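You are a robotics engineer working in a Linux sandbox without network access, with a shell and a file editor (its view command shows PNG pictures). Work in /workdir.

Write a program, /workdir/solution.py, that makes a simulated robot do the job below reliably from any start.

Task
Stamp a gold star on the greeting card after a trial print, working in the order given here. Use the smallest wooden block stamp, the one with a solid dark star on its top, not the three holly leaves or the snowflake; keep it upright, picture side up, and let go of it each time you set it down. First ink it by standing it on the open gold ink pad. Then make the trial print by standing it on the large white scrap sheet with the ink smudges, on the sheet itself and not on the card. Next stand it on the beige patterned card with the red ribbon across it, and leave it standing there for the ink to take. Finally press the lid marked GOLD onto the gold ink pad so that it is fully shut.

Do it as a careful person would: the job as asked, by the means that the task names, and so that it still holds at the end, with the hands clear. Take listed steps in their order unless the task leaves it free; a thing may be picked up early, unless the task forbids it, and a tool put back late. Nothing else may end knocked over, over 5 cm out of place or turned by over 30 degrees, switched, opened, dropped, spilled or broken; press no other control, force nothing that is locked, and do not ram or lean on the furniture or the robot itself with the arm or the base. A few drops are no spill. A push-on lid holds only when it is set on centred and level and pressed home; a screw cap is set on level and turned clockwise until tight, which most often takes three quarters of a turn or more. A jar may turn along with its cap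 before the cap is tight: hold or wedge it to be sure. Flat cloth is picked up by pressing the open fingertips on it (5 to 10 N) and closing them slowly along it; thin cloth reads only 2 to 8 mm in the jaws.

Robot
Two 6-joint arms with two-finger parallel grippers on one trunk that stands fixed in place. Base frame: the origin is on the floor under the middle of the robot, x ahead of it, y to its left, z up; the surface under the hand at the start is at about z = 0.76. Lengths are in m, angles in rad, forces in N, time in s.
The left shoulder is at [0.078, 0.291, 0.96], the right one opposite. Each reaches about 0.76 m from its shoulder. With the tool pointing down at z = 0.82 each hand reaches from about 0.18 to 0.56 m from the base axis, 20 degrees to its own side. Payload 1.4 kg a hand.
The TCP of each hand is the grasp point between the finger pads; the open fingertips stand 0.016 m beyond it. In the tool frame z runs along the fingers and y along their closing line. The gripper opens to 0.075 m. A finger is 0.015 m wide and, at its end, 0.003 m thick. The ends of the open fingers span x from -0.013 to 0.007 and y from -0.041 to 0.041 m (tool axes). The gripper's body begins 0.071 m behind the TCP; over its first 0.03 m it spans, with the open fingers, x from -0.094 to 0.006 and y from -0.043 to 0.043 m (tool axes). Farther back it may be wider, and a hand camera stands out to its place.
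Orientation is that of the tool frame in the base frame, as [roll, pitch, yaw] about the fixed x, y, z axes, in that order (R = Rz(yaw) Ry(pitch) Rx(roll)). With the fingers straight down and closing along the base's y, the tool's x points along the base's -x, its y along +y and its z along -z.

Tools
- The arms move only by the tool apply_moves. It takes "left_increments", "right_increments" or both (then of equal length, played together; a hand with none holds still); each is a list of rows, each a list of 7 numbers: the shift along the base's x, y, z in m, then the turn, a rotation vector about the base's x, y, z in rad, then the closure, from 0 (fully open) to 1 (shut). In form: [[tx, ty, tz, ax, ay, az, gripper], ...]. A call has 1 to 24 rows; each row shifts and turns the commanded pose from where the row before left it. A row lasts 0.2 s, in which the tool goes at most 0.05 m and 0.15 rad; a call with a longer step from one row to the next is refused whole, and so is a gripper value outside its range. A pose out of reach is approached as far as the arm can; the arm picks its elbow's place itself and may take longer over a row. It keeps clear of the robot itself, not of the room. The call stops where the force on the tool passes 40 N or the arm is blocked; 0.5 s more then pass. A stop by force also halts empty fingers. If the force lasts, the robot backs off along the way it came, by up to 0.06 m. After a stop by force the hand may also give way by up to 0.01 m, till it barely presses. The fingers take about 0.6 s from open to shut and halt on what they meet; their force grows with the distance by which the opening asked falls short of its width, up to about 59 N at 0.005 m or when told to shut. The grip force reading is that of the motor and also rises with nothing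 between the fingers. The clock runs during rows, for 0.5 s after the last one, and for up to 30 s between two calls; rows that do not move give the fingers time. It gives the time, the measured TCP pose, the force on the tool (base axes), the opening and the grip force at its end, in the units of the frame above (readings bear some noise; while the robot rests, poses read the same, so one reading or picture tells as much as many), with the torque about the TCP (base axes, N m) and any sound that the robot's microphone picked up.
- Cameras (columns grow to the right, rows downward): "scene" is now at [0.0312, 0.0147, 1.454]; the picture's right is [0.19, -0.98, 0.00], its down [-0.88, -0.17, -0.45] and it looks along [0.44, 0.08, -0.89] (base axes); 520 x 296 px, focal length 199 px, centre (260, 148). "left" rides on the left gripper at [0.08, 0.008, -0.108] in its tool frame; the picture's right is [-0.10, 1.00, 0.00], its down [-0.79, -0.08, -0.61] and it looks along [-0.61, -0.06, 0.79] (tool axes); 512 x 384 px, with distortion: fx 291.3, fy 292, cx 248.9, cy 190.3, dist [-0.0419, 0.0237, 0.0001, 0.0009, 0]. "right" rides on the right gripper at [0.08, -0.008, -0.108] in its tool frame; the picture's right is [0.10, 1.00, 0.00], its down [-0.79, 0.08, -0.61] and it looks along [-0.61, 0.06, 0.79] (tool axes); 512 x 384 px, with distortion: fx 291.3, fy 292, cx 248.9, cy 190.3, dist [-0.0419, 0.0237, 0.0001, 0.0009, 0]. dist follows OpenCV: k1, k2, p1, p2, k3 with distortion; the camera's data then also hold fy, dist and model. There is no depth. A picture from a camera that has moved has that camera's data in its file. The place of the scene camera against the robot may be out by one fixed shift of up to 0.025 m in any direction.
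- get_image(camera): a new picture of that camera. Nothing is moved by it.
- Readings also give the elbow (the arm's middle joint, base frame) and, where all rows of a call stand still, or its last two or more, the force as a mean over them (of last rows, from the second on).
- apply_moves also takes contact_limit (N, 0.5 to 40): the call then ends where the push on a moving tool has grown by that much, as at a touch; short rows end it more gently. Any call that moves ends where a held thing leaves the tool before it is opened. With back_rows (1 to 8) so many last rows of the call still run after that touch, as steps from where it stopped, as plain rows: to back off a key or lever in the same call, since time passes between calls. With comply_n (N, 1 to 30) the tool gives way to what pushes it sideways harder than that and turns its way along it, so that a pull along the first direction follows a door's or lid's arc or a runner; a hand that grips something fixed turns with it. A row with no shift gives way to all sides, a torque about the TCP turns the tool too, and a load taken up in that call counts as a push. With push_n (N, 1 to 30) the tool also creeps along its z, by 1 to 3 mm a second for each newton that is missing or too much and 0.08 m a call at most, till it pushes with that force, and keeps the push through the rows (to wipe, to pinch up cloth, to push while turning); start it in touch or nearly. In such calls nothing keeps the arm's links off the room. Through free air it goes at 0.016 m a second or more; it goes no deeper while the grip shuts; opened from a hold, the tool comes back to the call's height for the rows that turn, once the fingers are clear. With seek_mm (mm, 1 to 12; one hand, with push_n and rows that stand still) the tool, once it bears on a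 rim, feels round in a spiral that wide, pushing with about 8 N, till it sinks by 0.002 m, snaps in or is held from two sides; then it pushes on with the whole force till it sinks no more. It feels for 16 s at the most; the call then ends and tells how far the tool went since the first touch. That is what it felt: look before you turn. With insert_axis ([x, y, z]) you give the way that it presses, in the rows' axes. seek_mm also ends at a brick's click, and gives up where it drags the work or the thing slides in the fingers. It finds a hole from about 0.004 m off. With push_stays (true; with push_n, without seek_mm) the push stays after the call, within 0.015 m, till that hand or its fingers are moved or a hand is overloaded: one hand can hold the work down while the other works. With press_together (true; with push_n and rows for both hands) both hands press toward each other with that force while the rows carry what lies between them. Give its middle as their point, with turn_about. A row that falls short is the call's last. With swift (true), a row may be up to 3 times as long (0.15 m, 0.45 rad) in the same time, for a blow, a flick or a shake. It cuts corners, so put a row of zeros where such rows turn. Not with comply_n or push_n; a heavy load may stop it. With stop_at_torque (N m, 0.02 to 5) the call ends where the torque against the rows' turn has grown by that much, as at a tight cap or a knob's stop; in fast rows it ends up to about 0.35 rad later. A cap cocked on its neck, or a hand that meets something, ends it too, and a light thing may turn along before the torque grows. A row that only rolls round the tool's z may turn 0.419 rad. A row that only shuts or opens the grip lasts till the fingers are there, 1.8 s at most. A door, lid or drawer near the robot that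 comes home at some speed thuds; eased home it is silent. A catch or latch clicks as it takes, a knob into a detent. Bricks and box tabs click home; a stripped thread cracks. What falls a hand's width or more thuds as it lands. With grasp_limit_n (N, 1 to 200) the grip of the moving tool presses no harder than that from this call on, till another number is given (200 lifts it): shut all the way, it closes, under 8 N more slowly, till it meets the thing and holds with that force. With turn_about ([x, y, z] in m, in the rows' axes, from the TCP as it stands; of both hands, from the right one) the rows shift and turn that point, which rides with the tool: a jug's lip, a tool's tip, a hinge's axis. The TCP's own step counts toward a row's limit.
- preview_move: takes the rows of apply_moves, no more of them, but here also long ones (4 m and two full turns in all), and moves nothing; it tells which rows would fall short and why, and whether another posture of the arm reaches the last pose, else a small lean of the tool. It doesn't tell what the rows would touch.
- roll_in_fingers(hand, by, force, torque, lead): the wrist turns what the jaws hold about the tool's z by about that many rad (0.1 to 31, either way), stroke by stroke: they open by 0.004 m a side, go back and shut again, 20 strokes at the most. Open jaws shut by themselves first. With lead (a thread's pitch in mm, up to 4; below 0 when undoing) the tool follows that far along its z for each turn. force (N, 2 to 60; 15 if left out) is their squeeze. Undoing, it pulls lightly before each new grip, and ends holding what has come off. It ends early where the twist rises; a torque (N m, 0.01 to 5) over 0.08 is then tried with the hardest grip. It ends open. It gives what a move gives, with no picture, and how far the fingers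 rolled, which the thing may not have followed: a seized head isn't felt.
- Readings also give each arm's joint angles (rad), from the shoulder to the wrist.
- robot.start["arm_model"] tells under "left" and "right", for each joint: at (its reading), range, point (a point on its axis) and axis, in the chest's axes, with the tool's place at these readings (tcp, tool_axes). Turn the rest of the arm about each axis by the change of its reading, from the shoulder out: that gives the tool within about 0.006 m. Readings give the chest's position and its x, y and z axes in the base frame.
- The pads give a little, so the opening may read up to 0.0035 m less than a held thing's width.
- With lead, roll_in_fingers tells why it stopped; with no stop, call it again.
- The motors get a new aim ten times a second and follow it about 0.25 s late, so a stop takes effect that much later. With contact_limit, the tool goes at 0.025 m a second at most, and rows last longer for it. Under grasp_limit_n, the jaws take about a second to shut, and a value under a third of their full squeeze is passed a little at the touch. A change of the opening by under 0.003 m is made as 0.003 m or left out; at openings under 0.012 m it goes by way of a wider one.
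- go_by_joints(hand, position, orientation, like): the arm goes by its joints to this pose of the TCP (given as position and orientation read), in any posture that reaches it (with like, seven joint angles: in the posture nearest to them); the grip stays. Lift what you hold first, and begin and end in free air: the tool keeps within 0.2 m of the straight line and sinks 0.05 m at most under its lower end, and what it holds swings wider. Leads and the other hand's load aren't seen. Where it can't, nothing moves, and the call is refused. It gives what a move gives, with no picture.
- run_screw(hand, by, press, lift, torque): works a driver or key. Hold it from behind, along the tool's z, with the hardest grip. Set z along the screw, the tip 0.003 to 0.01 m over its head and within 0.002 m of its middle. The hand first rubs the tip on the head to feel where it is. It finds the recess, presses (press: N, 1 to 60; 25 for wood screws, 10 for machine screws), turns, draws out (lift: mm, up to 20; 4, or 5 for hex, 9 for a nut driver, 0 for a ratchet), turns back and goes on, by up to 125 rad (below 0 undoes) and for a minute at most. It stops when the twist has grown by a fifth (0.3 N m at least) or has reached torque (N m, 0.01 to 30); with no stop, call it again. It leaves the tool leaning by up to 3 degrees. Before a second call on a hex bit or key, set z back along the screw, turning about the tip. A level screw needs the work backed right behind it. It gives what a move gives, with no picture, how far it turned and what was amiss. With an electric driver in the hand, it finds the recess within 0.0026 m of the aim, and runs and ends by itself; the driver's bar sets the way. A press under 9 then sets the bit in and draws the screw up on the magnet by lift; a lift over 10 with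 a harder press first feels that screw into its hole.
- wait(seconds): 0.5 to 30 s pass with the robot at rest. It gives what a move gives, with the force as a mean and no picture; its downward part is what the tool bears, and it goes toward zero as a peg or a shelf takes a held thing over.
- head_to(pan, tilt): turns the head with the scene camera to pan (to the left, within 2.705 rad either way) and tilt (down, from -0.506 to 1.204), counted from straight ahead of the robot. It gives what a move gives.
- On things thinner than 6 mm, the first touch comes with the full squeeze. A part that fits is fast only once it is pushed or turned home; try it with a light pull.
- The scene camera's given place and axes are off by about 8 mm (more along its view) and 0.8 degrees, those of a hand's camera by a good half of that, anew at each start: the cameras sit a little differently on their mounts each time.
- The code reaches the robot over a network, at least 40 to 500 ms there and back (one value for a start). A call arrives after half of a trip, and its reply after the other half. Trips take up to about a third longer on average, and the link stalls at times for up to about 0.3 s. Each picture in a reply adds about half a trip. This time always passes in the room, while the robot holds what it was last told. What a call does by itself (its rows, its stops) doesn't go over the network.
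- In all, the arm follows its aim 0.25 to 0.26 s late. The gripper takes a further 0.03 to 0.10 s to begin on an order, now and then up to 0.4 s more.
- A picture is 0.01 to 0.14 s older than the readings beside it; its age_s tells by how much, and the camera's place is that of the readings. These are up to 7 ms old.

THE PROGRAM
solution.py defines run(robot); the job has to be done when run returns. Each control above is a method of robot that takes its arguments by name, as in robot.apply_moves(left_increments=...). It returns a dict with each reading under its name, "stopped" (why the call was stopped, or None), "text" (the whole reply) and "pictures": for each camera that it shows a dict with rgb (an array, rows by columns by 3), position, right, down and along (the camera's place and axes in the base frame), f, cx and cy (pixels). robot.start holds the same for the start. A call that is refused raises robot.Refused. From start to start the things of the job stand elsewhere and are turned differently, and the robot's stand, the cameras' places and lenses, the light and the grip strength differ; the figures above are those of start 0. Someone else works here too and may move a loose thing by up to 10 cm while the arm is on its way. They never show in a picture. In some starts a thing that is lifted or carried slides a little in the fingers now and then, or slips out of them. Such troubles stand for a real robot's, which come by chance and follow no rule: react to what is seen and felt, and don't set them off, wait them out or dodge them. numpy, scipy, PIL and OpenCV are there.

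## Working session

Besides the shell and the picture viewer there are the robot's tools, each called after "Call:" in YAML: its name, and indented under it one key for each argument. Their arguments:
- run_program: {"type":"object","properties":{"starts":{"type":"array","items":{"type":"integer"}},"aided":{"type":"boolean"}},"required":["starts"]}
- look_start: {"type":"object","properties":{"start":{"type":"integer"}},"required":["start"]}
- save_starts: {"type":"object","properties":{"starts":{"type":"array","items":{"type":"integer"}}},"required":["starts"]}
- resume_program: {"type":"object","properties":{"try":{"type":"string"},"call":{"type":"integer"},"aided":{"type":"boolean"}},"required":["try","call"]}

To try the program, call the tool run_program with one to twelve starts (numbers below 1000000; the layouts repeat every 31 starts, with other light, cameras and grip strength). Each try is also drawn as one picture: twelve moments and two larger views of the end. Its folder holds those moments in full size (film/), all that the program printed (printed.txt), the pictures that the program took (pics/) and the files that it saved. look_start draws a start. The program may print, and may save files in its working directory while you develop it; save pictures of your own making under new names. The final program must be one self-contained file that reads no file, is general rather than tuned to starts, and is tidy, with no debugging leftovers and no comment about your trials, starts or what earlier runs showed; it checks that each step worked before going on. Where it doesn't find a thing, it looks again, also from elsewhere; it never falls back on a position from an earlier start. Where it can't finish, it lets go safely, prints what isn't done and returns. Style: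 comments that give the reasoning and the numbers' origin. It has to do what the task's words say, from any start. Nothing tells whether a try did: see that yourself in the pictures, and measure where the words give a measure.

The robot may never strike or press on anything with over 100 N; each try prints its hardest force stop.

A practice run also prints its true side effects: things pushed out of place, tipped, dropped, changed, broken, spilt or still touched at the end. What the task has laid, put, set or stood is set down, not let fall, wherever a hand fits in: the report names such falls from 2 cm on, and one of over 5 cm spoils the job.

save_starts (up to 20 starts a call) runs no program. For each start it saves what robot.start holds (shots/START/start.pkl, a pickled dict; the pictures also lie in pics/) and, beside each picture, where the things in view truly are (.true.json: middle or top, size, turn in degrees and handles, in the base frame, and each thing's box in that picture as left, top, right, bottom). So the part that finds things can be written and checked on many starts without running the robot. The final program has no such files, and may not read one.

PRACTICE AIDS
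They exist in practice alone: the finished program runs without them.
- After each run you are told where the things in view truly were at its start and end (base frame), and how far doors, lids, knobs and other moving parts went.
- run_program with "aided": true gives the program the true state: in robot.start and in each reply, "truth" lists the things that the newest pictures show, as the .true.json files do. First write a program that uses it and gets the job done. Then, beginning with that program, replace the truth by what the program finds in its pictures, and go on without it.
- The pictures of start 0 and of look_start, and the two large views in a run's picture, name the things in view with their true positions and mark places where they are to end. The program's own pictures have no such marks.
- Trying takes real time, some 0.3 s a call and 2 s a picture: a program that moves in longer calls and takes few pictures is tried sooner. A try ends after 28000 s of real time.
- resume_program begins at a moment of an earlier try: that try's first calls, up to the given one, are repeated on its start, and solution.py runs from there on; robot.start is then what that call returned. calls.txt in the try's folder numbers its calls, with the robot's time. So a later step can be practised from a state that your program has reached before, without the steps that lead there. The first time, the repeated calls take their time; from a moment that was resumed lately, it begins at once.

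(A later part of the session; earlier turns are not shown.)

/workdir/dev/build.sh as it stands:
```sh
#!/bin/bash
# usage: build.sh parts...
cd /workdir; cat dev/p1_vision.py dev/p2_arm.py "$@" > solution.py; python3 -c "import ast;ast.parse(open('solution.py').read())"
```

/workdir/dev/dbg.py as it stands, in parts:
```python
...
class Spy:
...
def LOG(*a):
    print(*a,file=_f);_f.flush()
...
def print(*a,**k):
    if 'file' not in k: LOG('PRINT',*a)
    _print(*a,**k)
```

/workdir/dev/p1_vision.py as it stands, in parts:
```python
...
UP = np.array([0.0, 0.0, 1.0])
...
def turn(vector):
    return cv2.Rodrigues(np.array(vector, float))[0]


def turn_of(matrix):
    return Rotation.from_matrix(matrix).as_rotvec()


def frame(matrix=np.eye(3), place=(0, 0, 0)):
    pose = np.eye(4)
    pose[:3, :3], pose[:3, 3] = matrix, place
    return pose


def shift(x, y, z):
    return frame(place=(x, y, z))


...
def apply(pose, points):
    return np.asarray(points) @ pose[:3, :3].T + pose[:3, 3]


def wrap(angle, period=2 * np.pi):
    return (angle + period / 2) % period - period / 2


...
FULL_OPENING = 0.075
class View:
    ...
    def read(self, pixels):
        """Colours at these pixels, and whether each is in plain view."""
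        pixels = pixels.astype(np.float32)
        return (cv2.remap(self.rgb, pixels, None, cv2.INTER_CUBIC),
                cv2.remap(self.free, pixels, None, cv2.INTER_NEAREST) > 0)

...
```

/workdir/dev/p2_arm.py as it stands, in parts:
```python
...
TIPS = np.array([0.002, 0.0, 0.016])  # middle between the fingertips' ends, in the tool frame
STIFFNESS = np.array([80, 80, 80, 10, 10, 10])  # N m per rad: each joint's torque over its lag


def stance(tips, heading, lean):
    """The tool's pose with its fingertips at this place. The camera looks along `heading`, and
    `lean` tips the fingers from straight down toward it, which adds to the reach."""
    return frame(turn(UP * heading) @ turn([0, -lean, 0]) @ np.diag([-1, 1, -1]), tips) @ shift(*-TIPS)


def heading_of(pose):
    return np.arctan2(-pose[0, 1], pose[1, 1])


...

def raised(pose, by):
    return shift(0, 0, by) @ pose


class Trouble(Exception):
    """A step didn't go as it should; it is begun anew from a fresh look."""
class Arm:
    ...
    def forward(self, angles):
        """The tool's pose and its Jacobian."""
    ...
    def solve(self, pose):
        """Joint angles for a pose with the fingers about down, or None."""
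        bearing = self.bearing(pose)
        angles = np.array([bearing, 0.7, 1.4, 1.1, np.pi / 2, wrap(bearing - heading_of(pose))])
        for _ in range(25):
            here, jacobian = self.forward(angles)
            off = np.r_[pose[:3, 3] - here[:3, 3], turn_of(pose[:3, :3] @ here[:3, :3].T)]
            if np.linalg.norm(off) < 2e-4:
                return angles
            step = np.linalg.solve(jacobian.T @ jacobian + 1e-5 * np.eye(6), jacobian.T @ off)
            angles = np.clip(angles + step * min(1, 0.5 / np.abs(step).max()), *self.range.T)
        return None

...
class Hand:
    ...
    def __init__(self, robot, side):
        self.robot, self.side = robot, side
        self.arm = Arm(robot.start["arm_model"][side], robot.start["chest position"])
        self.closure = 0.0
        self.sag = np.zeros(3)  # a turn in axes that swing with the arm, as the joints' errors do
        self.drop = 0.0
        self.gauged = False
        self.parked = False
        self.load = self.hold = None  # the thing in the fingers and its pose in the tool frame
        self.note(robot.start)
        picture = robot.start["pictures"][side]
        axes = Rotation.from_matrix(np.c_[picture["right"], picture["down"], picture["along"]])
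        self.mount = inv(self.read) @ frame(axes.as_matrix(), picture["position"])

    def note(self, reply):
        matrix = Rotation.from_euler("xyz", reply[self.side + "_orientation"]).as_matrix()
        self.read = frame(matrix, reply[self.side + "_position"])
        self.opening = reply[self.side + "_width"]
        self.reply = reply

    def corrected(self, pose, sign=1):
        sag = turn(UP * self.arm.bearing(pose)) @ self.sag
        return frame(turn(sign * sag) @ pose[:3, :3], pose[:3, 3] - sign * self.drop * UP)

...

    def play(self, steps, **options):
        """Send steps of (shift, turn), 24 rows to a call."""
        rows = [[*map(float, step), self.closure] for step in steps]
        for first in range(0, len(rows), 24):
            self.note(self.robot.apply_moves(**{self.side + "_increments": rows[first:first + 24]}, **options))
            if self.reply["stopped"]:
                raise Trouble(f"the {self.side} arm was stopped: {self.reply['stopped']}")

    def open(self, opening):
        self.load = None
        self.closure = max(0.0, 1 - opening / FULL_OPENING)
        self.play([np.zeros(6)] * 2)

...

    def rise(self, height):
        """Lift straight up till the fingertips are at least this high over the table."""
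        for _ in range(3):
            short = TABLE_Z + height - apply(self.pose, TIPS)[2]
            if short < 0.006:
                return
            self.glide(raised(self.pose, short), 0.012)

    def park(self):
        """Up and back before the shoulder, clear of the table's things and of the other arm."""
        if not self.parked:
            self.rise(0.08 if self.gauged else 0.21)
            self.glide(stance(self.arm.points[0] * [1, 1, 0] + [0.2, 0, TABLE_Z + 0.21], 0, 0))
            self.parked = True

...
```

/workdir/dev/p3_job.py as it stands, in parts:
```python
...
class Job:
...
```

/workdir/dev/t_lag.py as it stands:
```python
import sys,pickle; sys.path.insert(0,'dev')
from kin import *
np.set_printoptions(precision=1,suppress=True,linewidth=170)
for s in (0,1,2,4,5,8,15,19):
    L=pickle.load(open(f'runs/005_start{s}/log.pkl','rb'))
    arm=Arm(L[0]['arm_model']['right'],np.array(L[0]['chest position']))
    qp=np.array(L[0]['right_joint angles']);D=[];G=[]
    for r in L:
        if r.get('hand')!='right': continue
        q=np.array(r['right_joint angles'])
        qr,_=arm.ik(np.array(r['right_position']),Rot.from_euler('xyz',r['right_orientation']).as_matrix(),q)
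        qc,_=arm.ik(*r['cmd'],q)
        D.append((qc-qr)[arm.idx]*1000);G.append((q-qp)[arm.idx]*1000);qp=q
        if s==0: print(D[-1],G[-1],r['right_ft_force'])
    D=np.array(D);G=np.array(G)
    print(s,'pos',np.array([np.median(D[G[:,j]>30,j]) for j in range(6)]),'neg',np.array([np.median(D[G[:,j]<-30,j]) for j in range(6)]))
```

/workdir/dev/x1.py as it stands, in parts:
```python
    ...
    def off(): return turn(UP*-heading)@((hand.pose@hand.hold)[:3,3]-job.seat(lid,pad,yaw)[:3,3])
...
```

```bash
cd /workdir && python3 - <<'E'
import pickle,numpy as np
import cv2
out=pickle.load(open('runs/007_start15/out.pkl','rb'))
np.set_printoptions(precision=0,suppress=True,linewidth=250)
for j in (0,1,2,3):
    o=out[j];print('joint',j);print('cmd',(o[:,0]*1000).astype(int))
    for k in range(5):
        if k==j or np.ptp(o[:,1+k])>0.004: print('  q%d'%k,(o[:,1+k]*1000).round().astype(int))
    print('  Fz',o[:,9].round().astype(int));print('  Fx',o[:,7].round().astype(int))
E
python3 dev/t_lag.py | tail -8
```

```text
joint 0
cmd [  2   4   6   8  10  12  14  16  18  20  22  24  22  20  18  16  14  12  10   8   6   4   2   0  -2  -4  -6  -8 -10 -12 -14 -16 -18 -20 -18 -16 -14 -12 -10  -8  -6  -4  -2   0   2   4   6   8]
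  q0 [ -1  -1   1   3   5   5   5   7  11  13  15  15  14  13  14  11  10   9   9   6   5   3  -2  -3  -5  -5  -7  -9 -12 -13 -16 -18 -21 -23 -22 -22 -20 -21 -19 -18 -17 -17 -13  -9 -10  -8  -4  -3]
  q1 [10 11 12 13 19 19 19 21 19 22 22 24 24 29 27 28 27 30 29 26 27 29 27 27 27 30 30 28 29 26 27 27 28 24 25 28 28 25 26 26 27 27 28 28 27 27 25 27]
  q2 [-19 -22 -21 -21 -28 -30 -30 -34 -30 -38 -39 -45 -45 -44 -36 -38 -37 -42 -37 -31 -31 -35 -35 -35 -36 -39 -40 -37 -38 -32 -34 -25 -27 -32 -34 -37 -37 -32 -34 -34 -32 -32 -33 -32 -29 -30 -25 -28]
  q3 [11 13 13 12 15 17 17 19 20 21 22 27 27 21 18 19 18 22 19 16 16 19 19 19 19 22 23 21 20 17 18 12 17 16 17 20 19 13 15 17 12 12 12 13 11 11  9 10]
  q4 [ 0  0  0  1  1 -2 -2 -2 -1 -1 -2 -4 -4 -2 -1 -2 -2 -2 -2 -1 -1 -2 -2 -2 -3 -2 -2 -1 -1 -2 -2 -3 -2 -2 -2 -3 -3 -2 -2 -2 -2 -2 -1 -2 -3 -3 -2 -3]
  Fz [-2  1 -1 -1 -1  0  1  1 -1  0  0  0  0  1  0  0  0  0  1  0  0  0 -2  0  0 -1  0  0  1 -2  1  0 -1  0  0 -2  1 -1  0 -1  2  0  1  0 -1  0  0  0]
  Fx [-11  -6  -9  -7 -11  -5  -4   0  -7  -7  -7  -2  -1   9  -1  -2  -1  -1   4   0  -1  -1  -5   1   2  -6   1   1   2  -3   2   5  -9   2   1  -4   0  -7   1 -10   4   3   4   3   0   0  -3  -3]
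joint 1
cmd [  3   6   9  12  15  18  20  23  26  29  32  36  32  29  26  23  20  18  15  12   9   6   3   0  -2  -5  -9 -12 -15 -18 -20 -23 -26 -29 -26 -23 -20 -18 -15 -12  -9  -6  -3   0   2   5   9  12]
  q0 [0 1 1 1 0 1 2 0 0 1 1 2 2 2 2 2 1 1 3 2 2 2 2 2 2 1 2 2 2 1 1 2 3 3 3 2 2 1 2 3 2 3 4 1 0 2 2 4]
  q1 [  1   2   1  -1   1   3   7  10   9  10   9  15  14  19  21  18  21  20  17  17  15  15  15  15   6   3   0   1   1  -5 -13 -14 -15 -14 -14 -13 -15 -16 -16 -19 -17 -14 -18 -14 -14 -14  -9  -5]
  q2 [ -1   0   0   0  -5  -2  -5  -4   7   5   8   5   7   4   1   3   4   7   6   8  12  -3  -1  -6  -2   1  -5 -10  -9  -9   3   6 -13 -15 -13 -15   1   0   0  -5 -10  -1   3  -4  14  11   2   1]
  q3 [ 0  0 -4  4  2 -1  6  1 -2 -1 -9 -1 -3 -6 -1  1 -4 -6 -7 -6 -5  5  4 10  3  1  4  4  4  4 -3 -3 13 14 11  8  0  0  0  6  7  0  4  6 -9 -6 -1  0]
  q4 [ 0 -1 -3 -1 -3 -2 -3 -3 -2 -4 -2 -3 -3 -3 -3 -1 -3 -2 -2 -2 -3 -2 -2 -2 -2 -3 -3 -1 -1 -2 -2 -2 -1 -1 -1 -3 -3 -3 -4 -2 -2 -3 -2 -4 -4 -2 -2 -1]
  Fz [ 1  0  2  0  1  1  0  0 -1 -1  2  1  0  1  0 -1  0 -1  0 -2 -2  0 -1 -3  0 -2 -1  0 -1  0  1 -2  0 -1  0  0 -1 -1  1 -2  1  1  0  1  0  0  0 -1]
  Fx [  5  -1   3  -6   2   2   3  -4 -12  -9   1  -2  -6   5  -1  -2   6  -3  12   2   2  10   4  -6   6   5   2   6   5   6  10  -1   8   3   5   5  -5   2   3  -7   6   3  -4  -1  -8  -1  -7 -12]
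joint 2
cmd [  3   6   9  12  15  18  20  23  26  29  32  36  32  29  26  23  20  18  15  12   9   6   3   0  -2  -5  -9 -12 -15 -18 -20 -23 -26 -29 -26 -23 -20 -18 -15 -12  -9  -6  -3   0   2   5   9  12]
  q0 [ 0 -1 -2 -2 -3 -2 -2 -2 -3 -1 -3 -3 -3 -1 -3 -3 -4 -3 -3 -4 -2 -1 -4 -2 -2 -3 -2 -4 -3 -4 -2 -2 -5 -4 -3 -4 -3 -3 -3 -3 -3 -3 -3 -4 -4 -2 -4 -4]
  q1 [ 1 -1  0  4  3  1  2  2 -1  0  0  2  1  1  0 -1  0 -2 -2 -4 -7 -1 -4 -6 -3 -4 -4 -4 -4 -6 -6 -6 -5 -3 -4 -2 -5 -3 -5 -5 -3 -5 -3 -3 -3 -2 -2 -2]
  q2 [ -2   2   0  12  34  36  36  34  35  36  34  48  49  41  30  45  40  38  39  22  24  13  10  -5  -3   0  -9 -12 -14 -17 -23 -25 -24 -30 -30 -19 -12  -6  -9  -8  -3  -2  -6   2   2  14  14  23]
  q3 [  2   7   8   1  -6  -8  -7  -7  -2  -3  -1  -6  -7  -1   3 -14  -6 -13 -12  -4  -3  -4   0   7  -2  -2   5   6   8   7   8   4   4   8   7   1  -2  -4   0  -2   0   0   1  -1  -1   0  -2  -5]
  q4 [  0  -3  -3  -2  -5  -2  -2  -2  -6  -3  -5  -5  -5  -4  -5  -6  -7  -6  -6  -6  -5  -5  -6  -6  -6  -6  -6  -6  -6  -8  -7  -8  -9  -8  -8  -9  -9  -8  -8  -8  -7  -9  -9 -10 -10 -10  -9  -9]
  Fz [ 0 -1  0  0 -1 -2  0  0  0  0  0  0 -1 -2  0  0 -3  1  0 -1 -2 -1 -1 -1  1 -1 -1 -2 -1  0  1  1 -2  0  0  1 -1  1 -1  1  0  0  0  0  0 -2  0 -1]
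  Fx [  2  -8  -2   3  -6  -1   0   1   5  -4   5   6   1  -3  -4   7  -6   6  -1  -5  -6  -6  -4  -5   2  -3  -1  -7 -12   1   2   9 -10  -4   3   3   0   6  -8   4  -6  -6   3  -1   0  -8  -6  -6]
joint 3
cmd [  2   4   6   8  10  12  14  16  18  20  22  24  22  20  18  16  14  12  10   8   6   4   2   0  -2  -4  -6  -8 -10 -12 -14 -16 -18 -20 -18 -16 -14 -12 -10  -8  -6  -4  -2   0   2   4   6   8]
  q1 [-1  0 -1  2  0 -1  0  1  1  1  0  0  1 -1 -1 -2 -1 -3  0  1 -1 -1 -1 -2 -2 -2  1 -2 -1 -1 -3  0  2  1  1 -1 -1 -2 -1 -1 -3 -2 -3 -4 -4 -4 -2 -3]
  q2 [ -5  -5  -4  -6   1   0   0   0   0  -8  -6  -6  -4   1   0  -8  -9  -6 -21 -12 -12 -12 -13 -26 -26  -6 -11  -6  -7  -4  -8  -7 -11  -9 -10  -2  -2   0  -2  -2  -7  -3  -2  -6  -7  -4  -6  -6]
  q3 [  2   2  -1   3   4   2   1  14  14  21  19  18  19  16  17  20  20  17  23  11  13  14  14  14  12  -7  -2  -6  -6 -15 -12 -18 -15 -16 -15 -23 -23 -16 -14 -14  -3  -8  -8   4   2   1   9   9]
  Fz [-2 -2  1  1 -2 -1  0 -2 -2 -1  0  0  0 -1 -2 -1 -1  0 -1  1  0 -1 -1  2  2  0 -1 -1  0 -1 -2  0 -1 -1 -1  1  1 -2 -1  0  1 -1  0 -2  0  2 -1 -1]
  Fx [-5 -4 11  5 -8  8  6 -1  0 -2  2  3  5 -2 -1 -3 -9 -4 -5  4 -3 -4 -3  6  8  9 -1  0 -1 -6 -7  6  5 -3  1  4  5 -1  2  2  6  8  5 -8  0  6 -9 -3]
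0 pos [ 1.9 10.4  1.3 -0.4  6.5  5. ] neg [  0.6 -14.2   3.5   2.   -5.2  -9.2]
1 pos [ 2.4 13.8  4.1  6.4  7.7  3.4] neg [  1.3  -8.3 -13.9  -3.   -4.4  -7.4]
2 pos [ 1.9 12.6  4.1  6.2  3.7  5. ] neg [ -2.2  -9.4 -11.6  -4.4  -5.2  -6.8]
4 pos [ 3.  10.   5.6  5.8  3.3  2.3] neg [-4.4 -6.5 -4.  -2.6  0.2 -5.5]
5 pos [ 2.9 12.9  5.7  9.7  4.8  5.9] neg [ -2.2  -9.1 -19.5  -1.7  -7.1  -3.1]
8 pos [ 1.6 10.9 -0.7  7.9  4.1  6.5] neg [-8.6 -8.3 -7.6  2.1 -9.3 -7.5]
15 pos [ 6.1 11.1  5.7  3.6  7.8  7. ] neg [-4.1 -8.5 -6.2 -1.2 -8.1 -2.7]
19 pos [ 1.1 10.8  1.4 10.2  6.8  2.5] neg [ -4.2  -7.8 -15.5  -2.8  -8.3  -7.6]
```

```bash
cd /workdir && python3 - <<'E'
s=open('dev/p2_arm.py').read()
a=s.index("    def play(self");b=s.index("    def rise(")
s=s[:a]+'''    def play(self, aims, **options):
        """Lead the commanded pose through these poses, a row each and 24 rows to a call."""
        for first in range(0, len(aims), 24):
            part = [self.aim, *aims[first:first + 24]]
            rows = [[*map(float, between(a, b)), self.closure] for a, b in zip(part, part[1:])]
            self.note(self.robot.apply_moves(**{self.side + "_increments": rows}, **options))
            self.aim = self.read if self.reply["stopped"] else part[-1]
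            if self.reply["stopped"]:
                raise Trouble(f"the {self.side} arm was stopped: {self.reply['stopped']}")

    def open(self, opening):
        self.load = None
        self.closure = max(0.0, 1 - opening / FULL_OPENING)
        self.play([self.aim] * 2)

    def shut(self, force):
        self.closure = 1.0
        self.play([self.aim] * 3, grasp_limit_n=force)

    def holds(self):
        """Whether the fingers stand at the load's width; the pads give by up to 3.5 mm."""
        return abs(self.opening + 0.001 - 2 * self.load.half[1]) < 0.004

    def press(self, force):
        """Push straight down with the fingertips, then ease off. The joints are springs, so each is
        aimed as far past its place as its share of the load bends it, and the tips stay put."""
        angles = np.array(self.reply[self.side + "_joint angles"])[self.arm.joints]
        pose, jacobian = self.arm.forward(angles)
        bend = force * jacobian.T @ np.r_[-UP, np.cross(pose[:3, :3] @ TIPS, -UP)] / STIFFNESS
        aims = [moved(self.read, between(pose, self.arm.forward(angles + bend * share)[0]))
                for share in np.linspace(0, 1, 2 + int(force / 2))]
        self.play(aims + aims[-1:] * 2)
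        heard = "snap" in self.reply["text"]
        self.play(aims[::-1])
        return heard

    def path(self, goal, pace):
        """Poses from the read one straight to the goal, easing in and out. The heading goes round
        the way that the wrist allows: never through 'toward the shoulder'."""
        bearing = self.arm.bearing
        swing = np.diff([bearing(p) + wrap(heading_of(p) - bearing(p)) for p in (self.read, goal)])[0]
        rest = turn_of(turn(UP * -swing) @ goal[:3, :3] @ self.read[:3, :3].T)
        way = goal[:3, 3] - self.read[:3, 3]
        # Easing makes the longest row 1.57 times the mean one; that leaves room under 0.05 m and 0.15 rad.
        count = int(max(np.linalg.norm(way) / pace, (abs(swing) + np.linalg.norm(rest)) / 0.08)) + 2
        return [frame(turn(UP * swing * share) @ turn(rest * share) @ self.read[:3, :3], self.read[:3, 3] + way * share)
                for share in (1 - np.cos(np.linspace(0, np.pi, count + 1))) / 2]

    def glide(self, target, pace=0.022, mode=1):
        poses = self.path(self.corrected(target, -1), pace)
        if mode==0:
            d=between(self.read,self.aim)
            return self.play([moved(p,d) for p in poses[1:]])
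        aims = []
        angles = np.array(self.reply[self.side + "_joint angles"])[self.arm.joints]
        for before, pose in zip(poses, poses[1:]):
            jacobian = self.arm.forward(angles)[1]
            step = np.linalg.solve(jacobian.T @ jacobian + 1e-5 * np.eye(6), jacobian.T @ between(before, pose))
            angles = angles + step
            aims.append(moved(pose, jacobian @ (FRICTION * np.clip(step*len(poses) / 0.006, -1, 1))))
        if mode==2: aims+=[aims[-1],poses[-1]]
        self.play(aims)

'''+s[b:]
s=s.replace('''over its lag
''','''over its lag
FRICTION = np.array([0.003, 0.011, 0.008, 0.005, 0.006, 0.006])  # how far each trails its aim while it turns
''')
s=s.replace('''def raised(pose, by):''','''def between(a, b):
    """The shift and the turn, in the base's axes, that lead from one pose to another."""
    return np.r_[(b - a)[:3, 3], turn_of(b[:3, :3] @ a[:3, :3].T)]


def moved(pose, by):
    return frame(turn(by[3:]) @ pose[:3, :3], pose[:3, 3] + by[:3])


def raised(pose, by):''')
s=s.replace('''        self.note(robot.start)
''','''        self.note(robot.start)
        self.aim = self.read  # the commanded pose
''')
s=s.replace("off = np.r_[pose[:3, 3] - here[:3, 3], turn_of(pose[:3, :3] @ here[:3, :3].T)]","off = between(here, pose)")
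open('dev/p2_arm.py','w').write(s)
E
cat > dev/x2.py <<'E'
import pickle
def run(robot):
    robot=Spy(robot);job=Job(robot);hand=job.right
    for h in job.hands: h.park()
    rng=np.random.default_rng(0);D=[]
    for place,head,lean in (((0.40,-0.08),1.5,0.0),((0.54,-0.10),1.0,0.35)):
        T=stance([*place,0.85],head,lean);hand.glide(T)
        for mode in (0,1,2):
            E=[]
            for i in range(16):
                if i%2==0: G=shift(*rng.uniform(-1,1,3)*[0.015,0.015,0.02])@T
                q0=hand.arm.solve(hand.read)
                hand.glide(G,0.006,mode)
                e=np.r_[apply(hand.pose,TIPS)-apply(G,TIPS),between(G,hand.pose)[3:]]*1000;E.append(e)
                D.append((mode,q0,hand.arm.solve(G),hand.arm.solve(hand.read),hand.arm.solve(hand.aim)))
            E=np.array(E);LOG(place,mode,'first',np.sqrt((E[::2]**2).mean(0)),'second',np.sqrt((E[1::2]**2).mean(0)),'mean',E.mean(0))
            W=[]
            for i in range(3):
                p=hand.read;hand.open(0.075 if i%2 else 0.06);W.append(between(p,hand.read)[:3]*1000)
            LOG('   open wander',*W)
    pickle.dump(D,open('d.pkl','wb'))
E
dev/build.sh dev/p3_job.py dev/dbg.py dev/x2.py
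```

```text
(no output)
```

Call:
run_program:
  starts: [0,4]
  aided: true

```text
start 0: the program ran to its end; ended at 197 s after 119 calls; force stops 0; side effects: none; picture: runs/016_start0/film.png
truly, at the start (base frame, m): star stamp middle [0.544, -0.174, 0.772], turned -86.0 degrees; gold ink pad middle [0.462, -0.063, 0.768], turned 97.0 degrees; scrap card sheet middle [0.404, 0.146, 0.76], turned 88.0 degrees; acetate card front middle [0.405, 0.181, 0.761], turned 43.0 degrees; brown ink pad lid middle [0.35, -0.415, 0.773], turned 178.0 degrees; brown ink pad middle [0.35, -0.415, 0.768], turned 178.0 degrees; embossing machine crank middle [0.525, -0.456, 0.906], turned to 0.0 degrees (shut 0.0, open 360.0); embossing machine roller middle [0.525, -0.595, 0.824], turned to 0.0 degrees (shut 0.0, open 360.0); embossing machine middle [0.525, -0.595, 0.849], turned 90.0 degrees; red ink pad lid middle [0.335, -0.32, 0.773], turned 92.0 degrees; red ink pad middle [0.335, -0.32, 0.768], turned 92.0 degrees; navy eraser block middle [0.357, 0.37, 0.77], turned 76.0 degrees; white foam tape roll middle [0.386, 0.381, 0.782], turned 77.0 degrees; gold ink pad lid middle [0.37, -0.07, 0.766], turned 90.0 degrees; gold border sticker middle [0.547, 0.184, 0.761], turned 108.0 degrees; grey sanding block middle [0.469, 0.37, 0.78], turned 78.0 degrees
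truly, at the end (base frame, m): star stamp middle [0.544, -0.174, 0.772], turned -86.0 degrees; gold ink pad middle [0.462, -0.063, 0.768], turned 97.0 degrees; scrap card sheet middle [0.404, 0.146, 0.76], turned 88.0 degrees; acetate card front middle [0.405, 0.181, 0.761], turned 43.0 degrees; square stamp block middle [0.61, -0.065, 0.766], turned 81.0 degrees; snowflake stamp middle [0.615, -0.15, 0.772], turned 102.0 degrees; holly stamp middle [0.59, 0.03, 0.772], turned 90.0 degrees; green ink pad middle [0.695, -0.045, 0.768], turned 96.0 degrees; gold ink pad lid middle [0.37, -0.07, 0.766], turned 90.0 degrees; green ink pad lid middle [0.71, -0.155, 0.766], turned 86.0 degrees; stamping platform lid middle [0.57, -0.29, 0.78], turned to -0.2 degrees (shut 0.0, open 115.0); greeting cling stamp middle [0.575, -0.29, 0.775], turned 90.0 degrees; stamping platform middle [0.57, -0.29, 0.772], turned 90.0 degrees; felt ink blender middle [0.718, -0.25, 0.793], turned 90.0 degrees; navy eraser block middle [0.357, 0.37, 0.77], turned 76.0 degrees; white foam tape roll middle [0.386, 0.381, 0.782], turned 77.0 degrees
truly, parts that move: embossing machine crank turns from 0 (shut) to 360 (open) degrees: 0 at the start, 0 to 0 on the way, 0 at the end; embossing machine roller turns from 0 (shut) to 360 (open) degrees: 0 at the start, 0 to 0 on the way, 0 at the end; stamping platform lid turns from 0 (shut) to 115 (open) degrees: -0.2 at the start, -0.2 to -0.2 on the way, -0.2 at the end

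start 4: the program ran to its end; ended at 193 s after 118 calls; force stops 0; side effects: none; picture: runs/016_start4/film.png
truly, at the start (base frame, m): star stamp middle [0.445, -0.174, 0.772], turned 105.0 degrees; gold ink pad middle [0.495, -0.075, 0.768], turned -13.0 degrees; scrap card sheet middle [0.404, 0.146, 0.76], turned 88.0 degrees; acetate card front middle [0.405, 0.182, 0.761], turned 43.0 degrees; gold ink pad lid middle [0.37, -0.07, 0.766], turned 90.0 degrees; red ink pad lid middle [0.335, -0.32, 0.773], turned 92.0 degrees; red ink pad middle [0.335, -0.32, 0.768], turned 92.0 degrees; brown ink pad lid middle [0.35, -0.415, 0.773], turned 178.0 degrees; brown ink pad middle [0.35, -0.415, 0.768], turned 178.0 degrees; navy eraser block middle [0.357, 0.37, 0.77], turned 76.0 degrees; stamping platform lid middle [0.571, -0.29, 0.78], turned to -0.2 degrees (shut 0.0, open 115.0); white foam tape roll middle [0.386, 0.381, 0.782], turned 77.0 degrees; snowflake stamp middle [0.615, -0.15, 0.772], turned 102.0 degrees; greeting cling stamp middle [0.575, -0.29, 0.775], turned 90.0 degrees; stamping platform middle [0.57, -0.29, 0.772], turned 90.0 degrees; gold border sticker middle [0.547, 0.184, 0.761], turned 108.0 degrees
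truly, at the end (base frame, m): star stamp middle [0.445, -0.174, 0.772], turned 105.0 degrees; gold ink pad middle [0.495, -0.075, 0.768], turned -13.0 degrees; scrap card sheet middle [0.404, 0.146, 0.76], turned 88.0 degrees; acetate card front middle [0.405, 0.182, 0.761], turned 43.0 degrees; square stamp block middle [0.61, -0.065, 0.766], turned 81.0 degrees; snowflake stamp middle [0.615, -0.15, 0.772], turned 102.0 degrees; holly stamp middle [0.59, 0.03, 0.772], turned 90.0 degrees; green ink pad middle [0.695, -0.045, 0.768], turned 96.0 degrees; gold ink pad lid middle [0.37, -0.07, 0.766], turned 90.0 degrees; green ink pad lid middle [0.71, -0.155, 0.766], turned 86.0 degrees; stamping platform lid middle [0.571, -0.29, 0.78], turned to -0.2 degrees (shut 0.0, open 115.0); greeting cling stamp middle [0.575, -0.29, 0.775], turned 90.0 degrees; stamping platform middle [0.57, -0.29, 0.772], turned 90.0 degrees; felt ink blender middle [0.718, -0.25, 0.793], turned 90.0 degrees; navy eraser block middle [0.357, 0.37, 0.77], turned 76.0 degrees; white foam tape roll middle [0.386, 0.381, 0.782], turned 77.0 degrees
truly, parts that move: stamping platform lid turns from 0 (shut) to 115 (open) degrees: -0.2 at the start, -0.2 to -0.2 on the way, -0.2 at the end; embossing machine crank turns from 0 (shut) to 360 (open) degrees: 0 at the start, 0 to 0 on the way, 0 at the end; seal press lever turns from 24 (shut) to 0 (open) degrees: 24 at the start, 24 to 24 on the way, 24 at the end
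```

```bash
cd /workdir && for d in $(ls -d runs/* | tail -2); do cat $d/log.txt | cut -c1-200; done
```

```text
(0.4, -0.08) 0 first [1.8 4.1 7.8 7.7 9.9 4.7] second [1.6 0.7 1.8 3.7 5.1 4. ] mean [-0.1  0.  -0.6 -0.8  1.5  0.8]
   open wander [0.1 0.  0.7] [0.1 0.1 0.1] [0.6 0.5 1.3]
(0.4, -0.08) 1 first [1.6 1.1 2.1 4.1 4.7 1.6] second [0.5 1.5 1.3 2.3 3.9 1.4] mean [-0.1  0.8 -0.2 -1.2 -0.8 -0.5]
   open wander [0.1 0.  0. ] [ 0.2 -0.1  0. ] [ 0.  -0.1  0. ]
(0.4, -0.08) 2 first [1.1 0.9 1.9 4.7 4.9 3.1] second [0.6 1.4 2.1 4.3 4.8 1.8] mean [-0.2 -0.1 -1.4 -3.3  3.1 -1.2]
   open wander [ 0.2 -0.4  0. ] [ 0.  -0.3  0.1] [ 0.  -0.1  0. ]
(0.54, -0.1) 0 first [ 2.2  2.3  9.3  7.  20.6  4.1] second [0.7 0.9 1.8 2.8 3.5 2. ] mean [ 0.3  0.  -0.1  0.9 -0.2 -0.4]
   open wander [ 0.   0.  -0.1] [-0.6 -0.4  1.1] [-0.6 -0.2  0.2]
(0.54, -0.1) 1 first [1.4 0.8 3.2 4.3 9.  3.5] second [0.9 0.6 2.4 3.3 5.5 1.6] mean [-0.8 -0.1 -1.7 -2.4  4.7 -2. ]
   open wander [0.  0.  0.2] [ 1.1 -0.6  0.8] [0.5 0.2 0.2]
(0.54, -0.1) 2 first [0.9 0.8 4.2 3.7 9.  4.1] second [1.5 0.7 4.  3.6 9.  2.3] mean [-0.9  0.3 -2.6 -3.   6.5 -2.8]
   open wander [0.1 0.  0.2] [ 0.5 -0.3 -0.4] [-1.8 -0.3 -2.3]
(0.4, -0.08) 0 first [ 1.6  3.5  6.8  9.2 11.3  3.1] second [1.4 1.1 1.  2.7 4.  3.2] mean [-0.2 -0.2 -0.6 -1.2  1.3  0.7]
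   open wander [0.4 1.3 0.9] [-0.2  0.   0.8] [-0.4 -0.5  0.2]
(0.4, -0.08) 1 first [0.8 0.6 1.3 2.9 4.2 3. ] second [0.9 0.6 1.4 3.4 3.4 2.4] mean [-0.4 -0.  -0.5 -2.2  2.2 -1.8]
   open wander [0. 0. 0.] [-1.1 -0.4 -1.3] [ 0.1 -0.3 -0.7]
(0.4, -0.08) 2 first [1.  1.5 1.6 4.4 5.6 4.5] second [1.2 1.1 1.1 5.  5.  2.9] mean [-0.7 -0.6 -0.5 -3.8  4.2 -2.7]
   open wander [ 0.3 -0.7  0.4] [1.  0.6 0. ] [-0.8 -0.6  0.9]
(0.54, -0.1) 0 first [ 1.5  2.7  8.3  4.7 16.5  4.2] second [0.8 0.5 3.7 3.5 7.  3. ] mean [ 0.  -0.2  0.1  0.4  0.3 -0.4]
   open wander [0.1 0.  0.1] [ 0.1 -0.2 -1.4] [-0.3  0.  -0.2]
(0.54, -0.1) 1 first [0.9 0.7 2.8 3.7 7.6 3.5] second [1.4 0.9 3.5 3.6 7.5 1.8] mean [-0.8 -0.1 -1.5 -3.1  4.7 -1.8]
   open wander [-0.3  0.1 -0.4] [-0.2 -0.3 -1.2] [ 0.  -0.1  0.1]
(0.54, -0.1) 2 first [1.5 1.6 3.8 3.2 9.2 2.8] second [1.4 1.2 2.1 1.4 4.3 2. ] mean [-0.9  0.7 -0.6 -1.2  3.3 -1.3]
   open wander [-0.4  0.6  0. ] [-0.8 -0.3 -0.1] [1.3 0.6 0.3]
```

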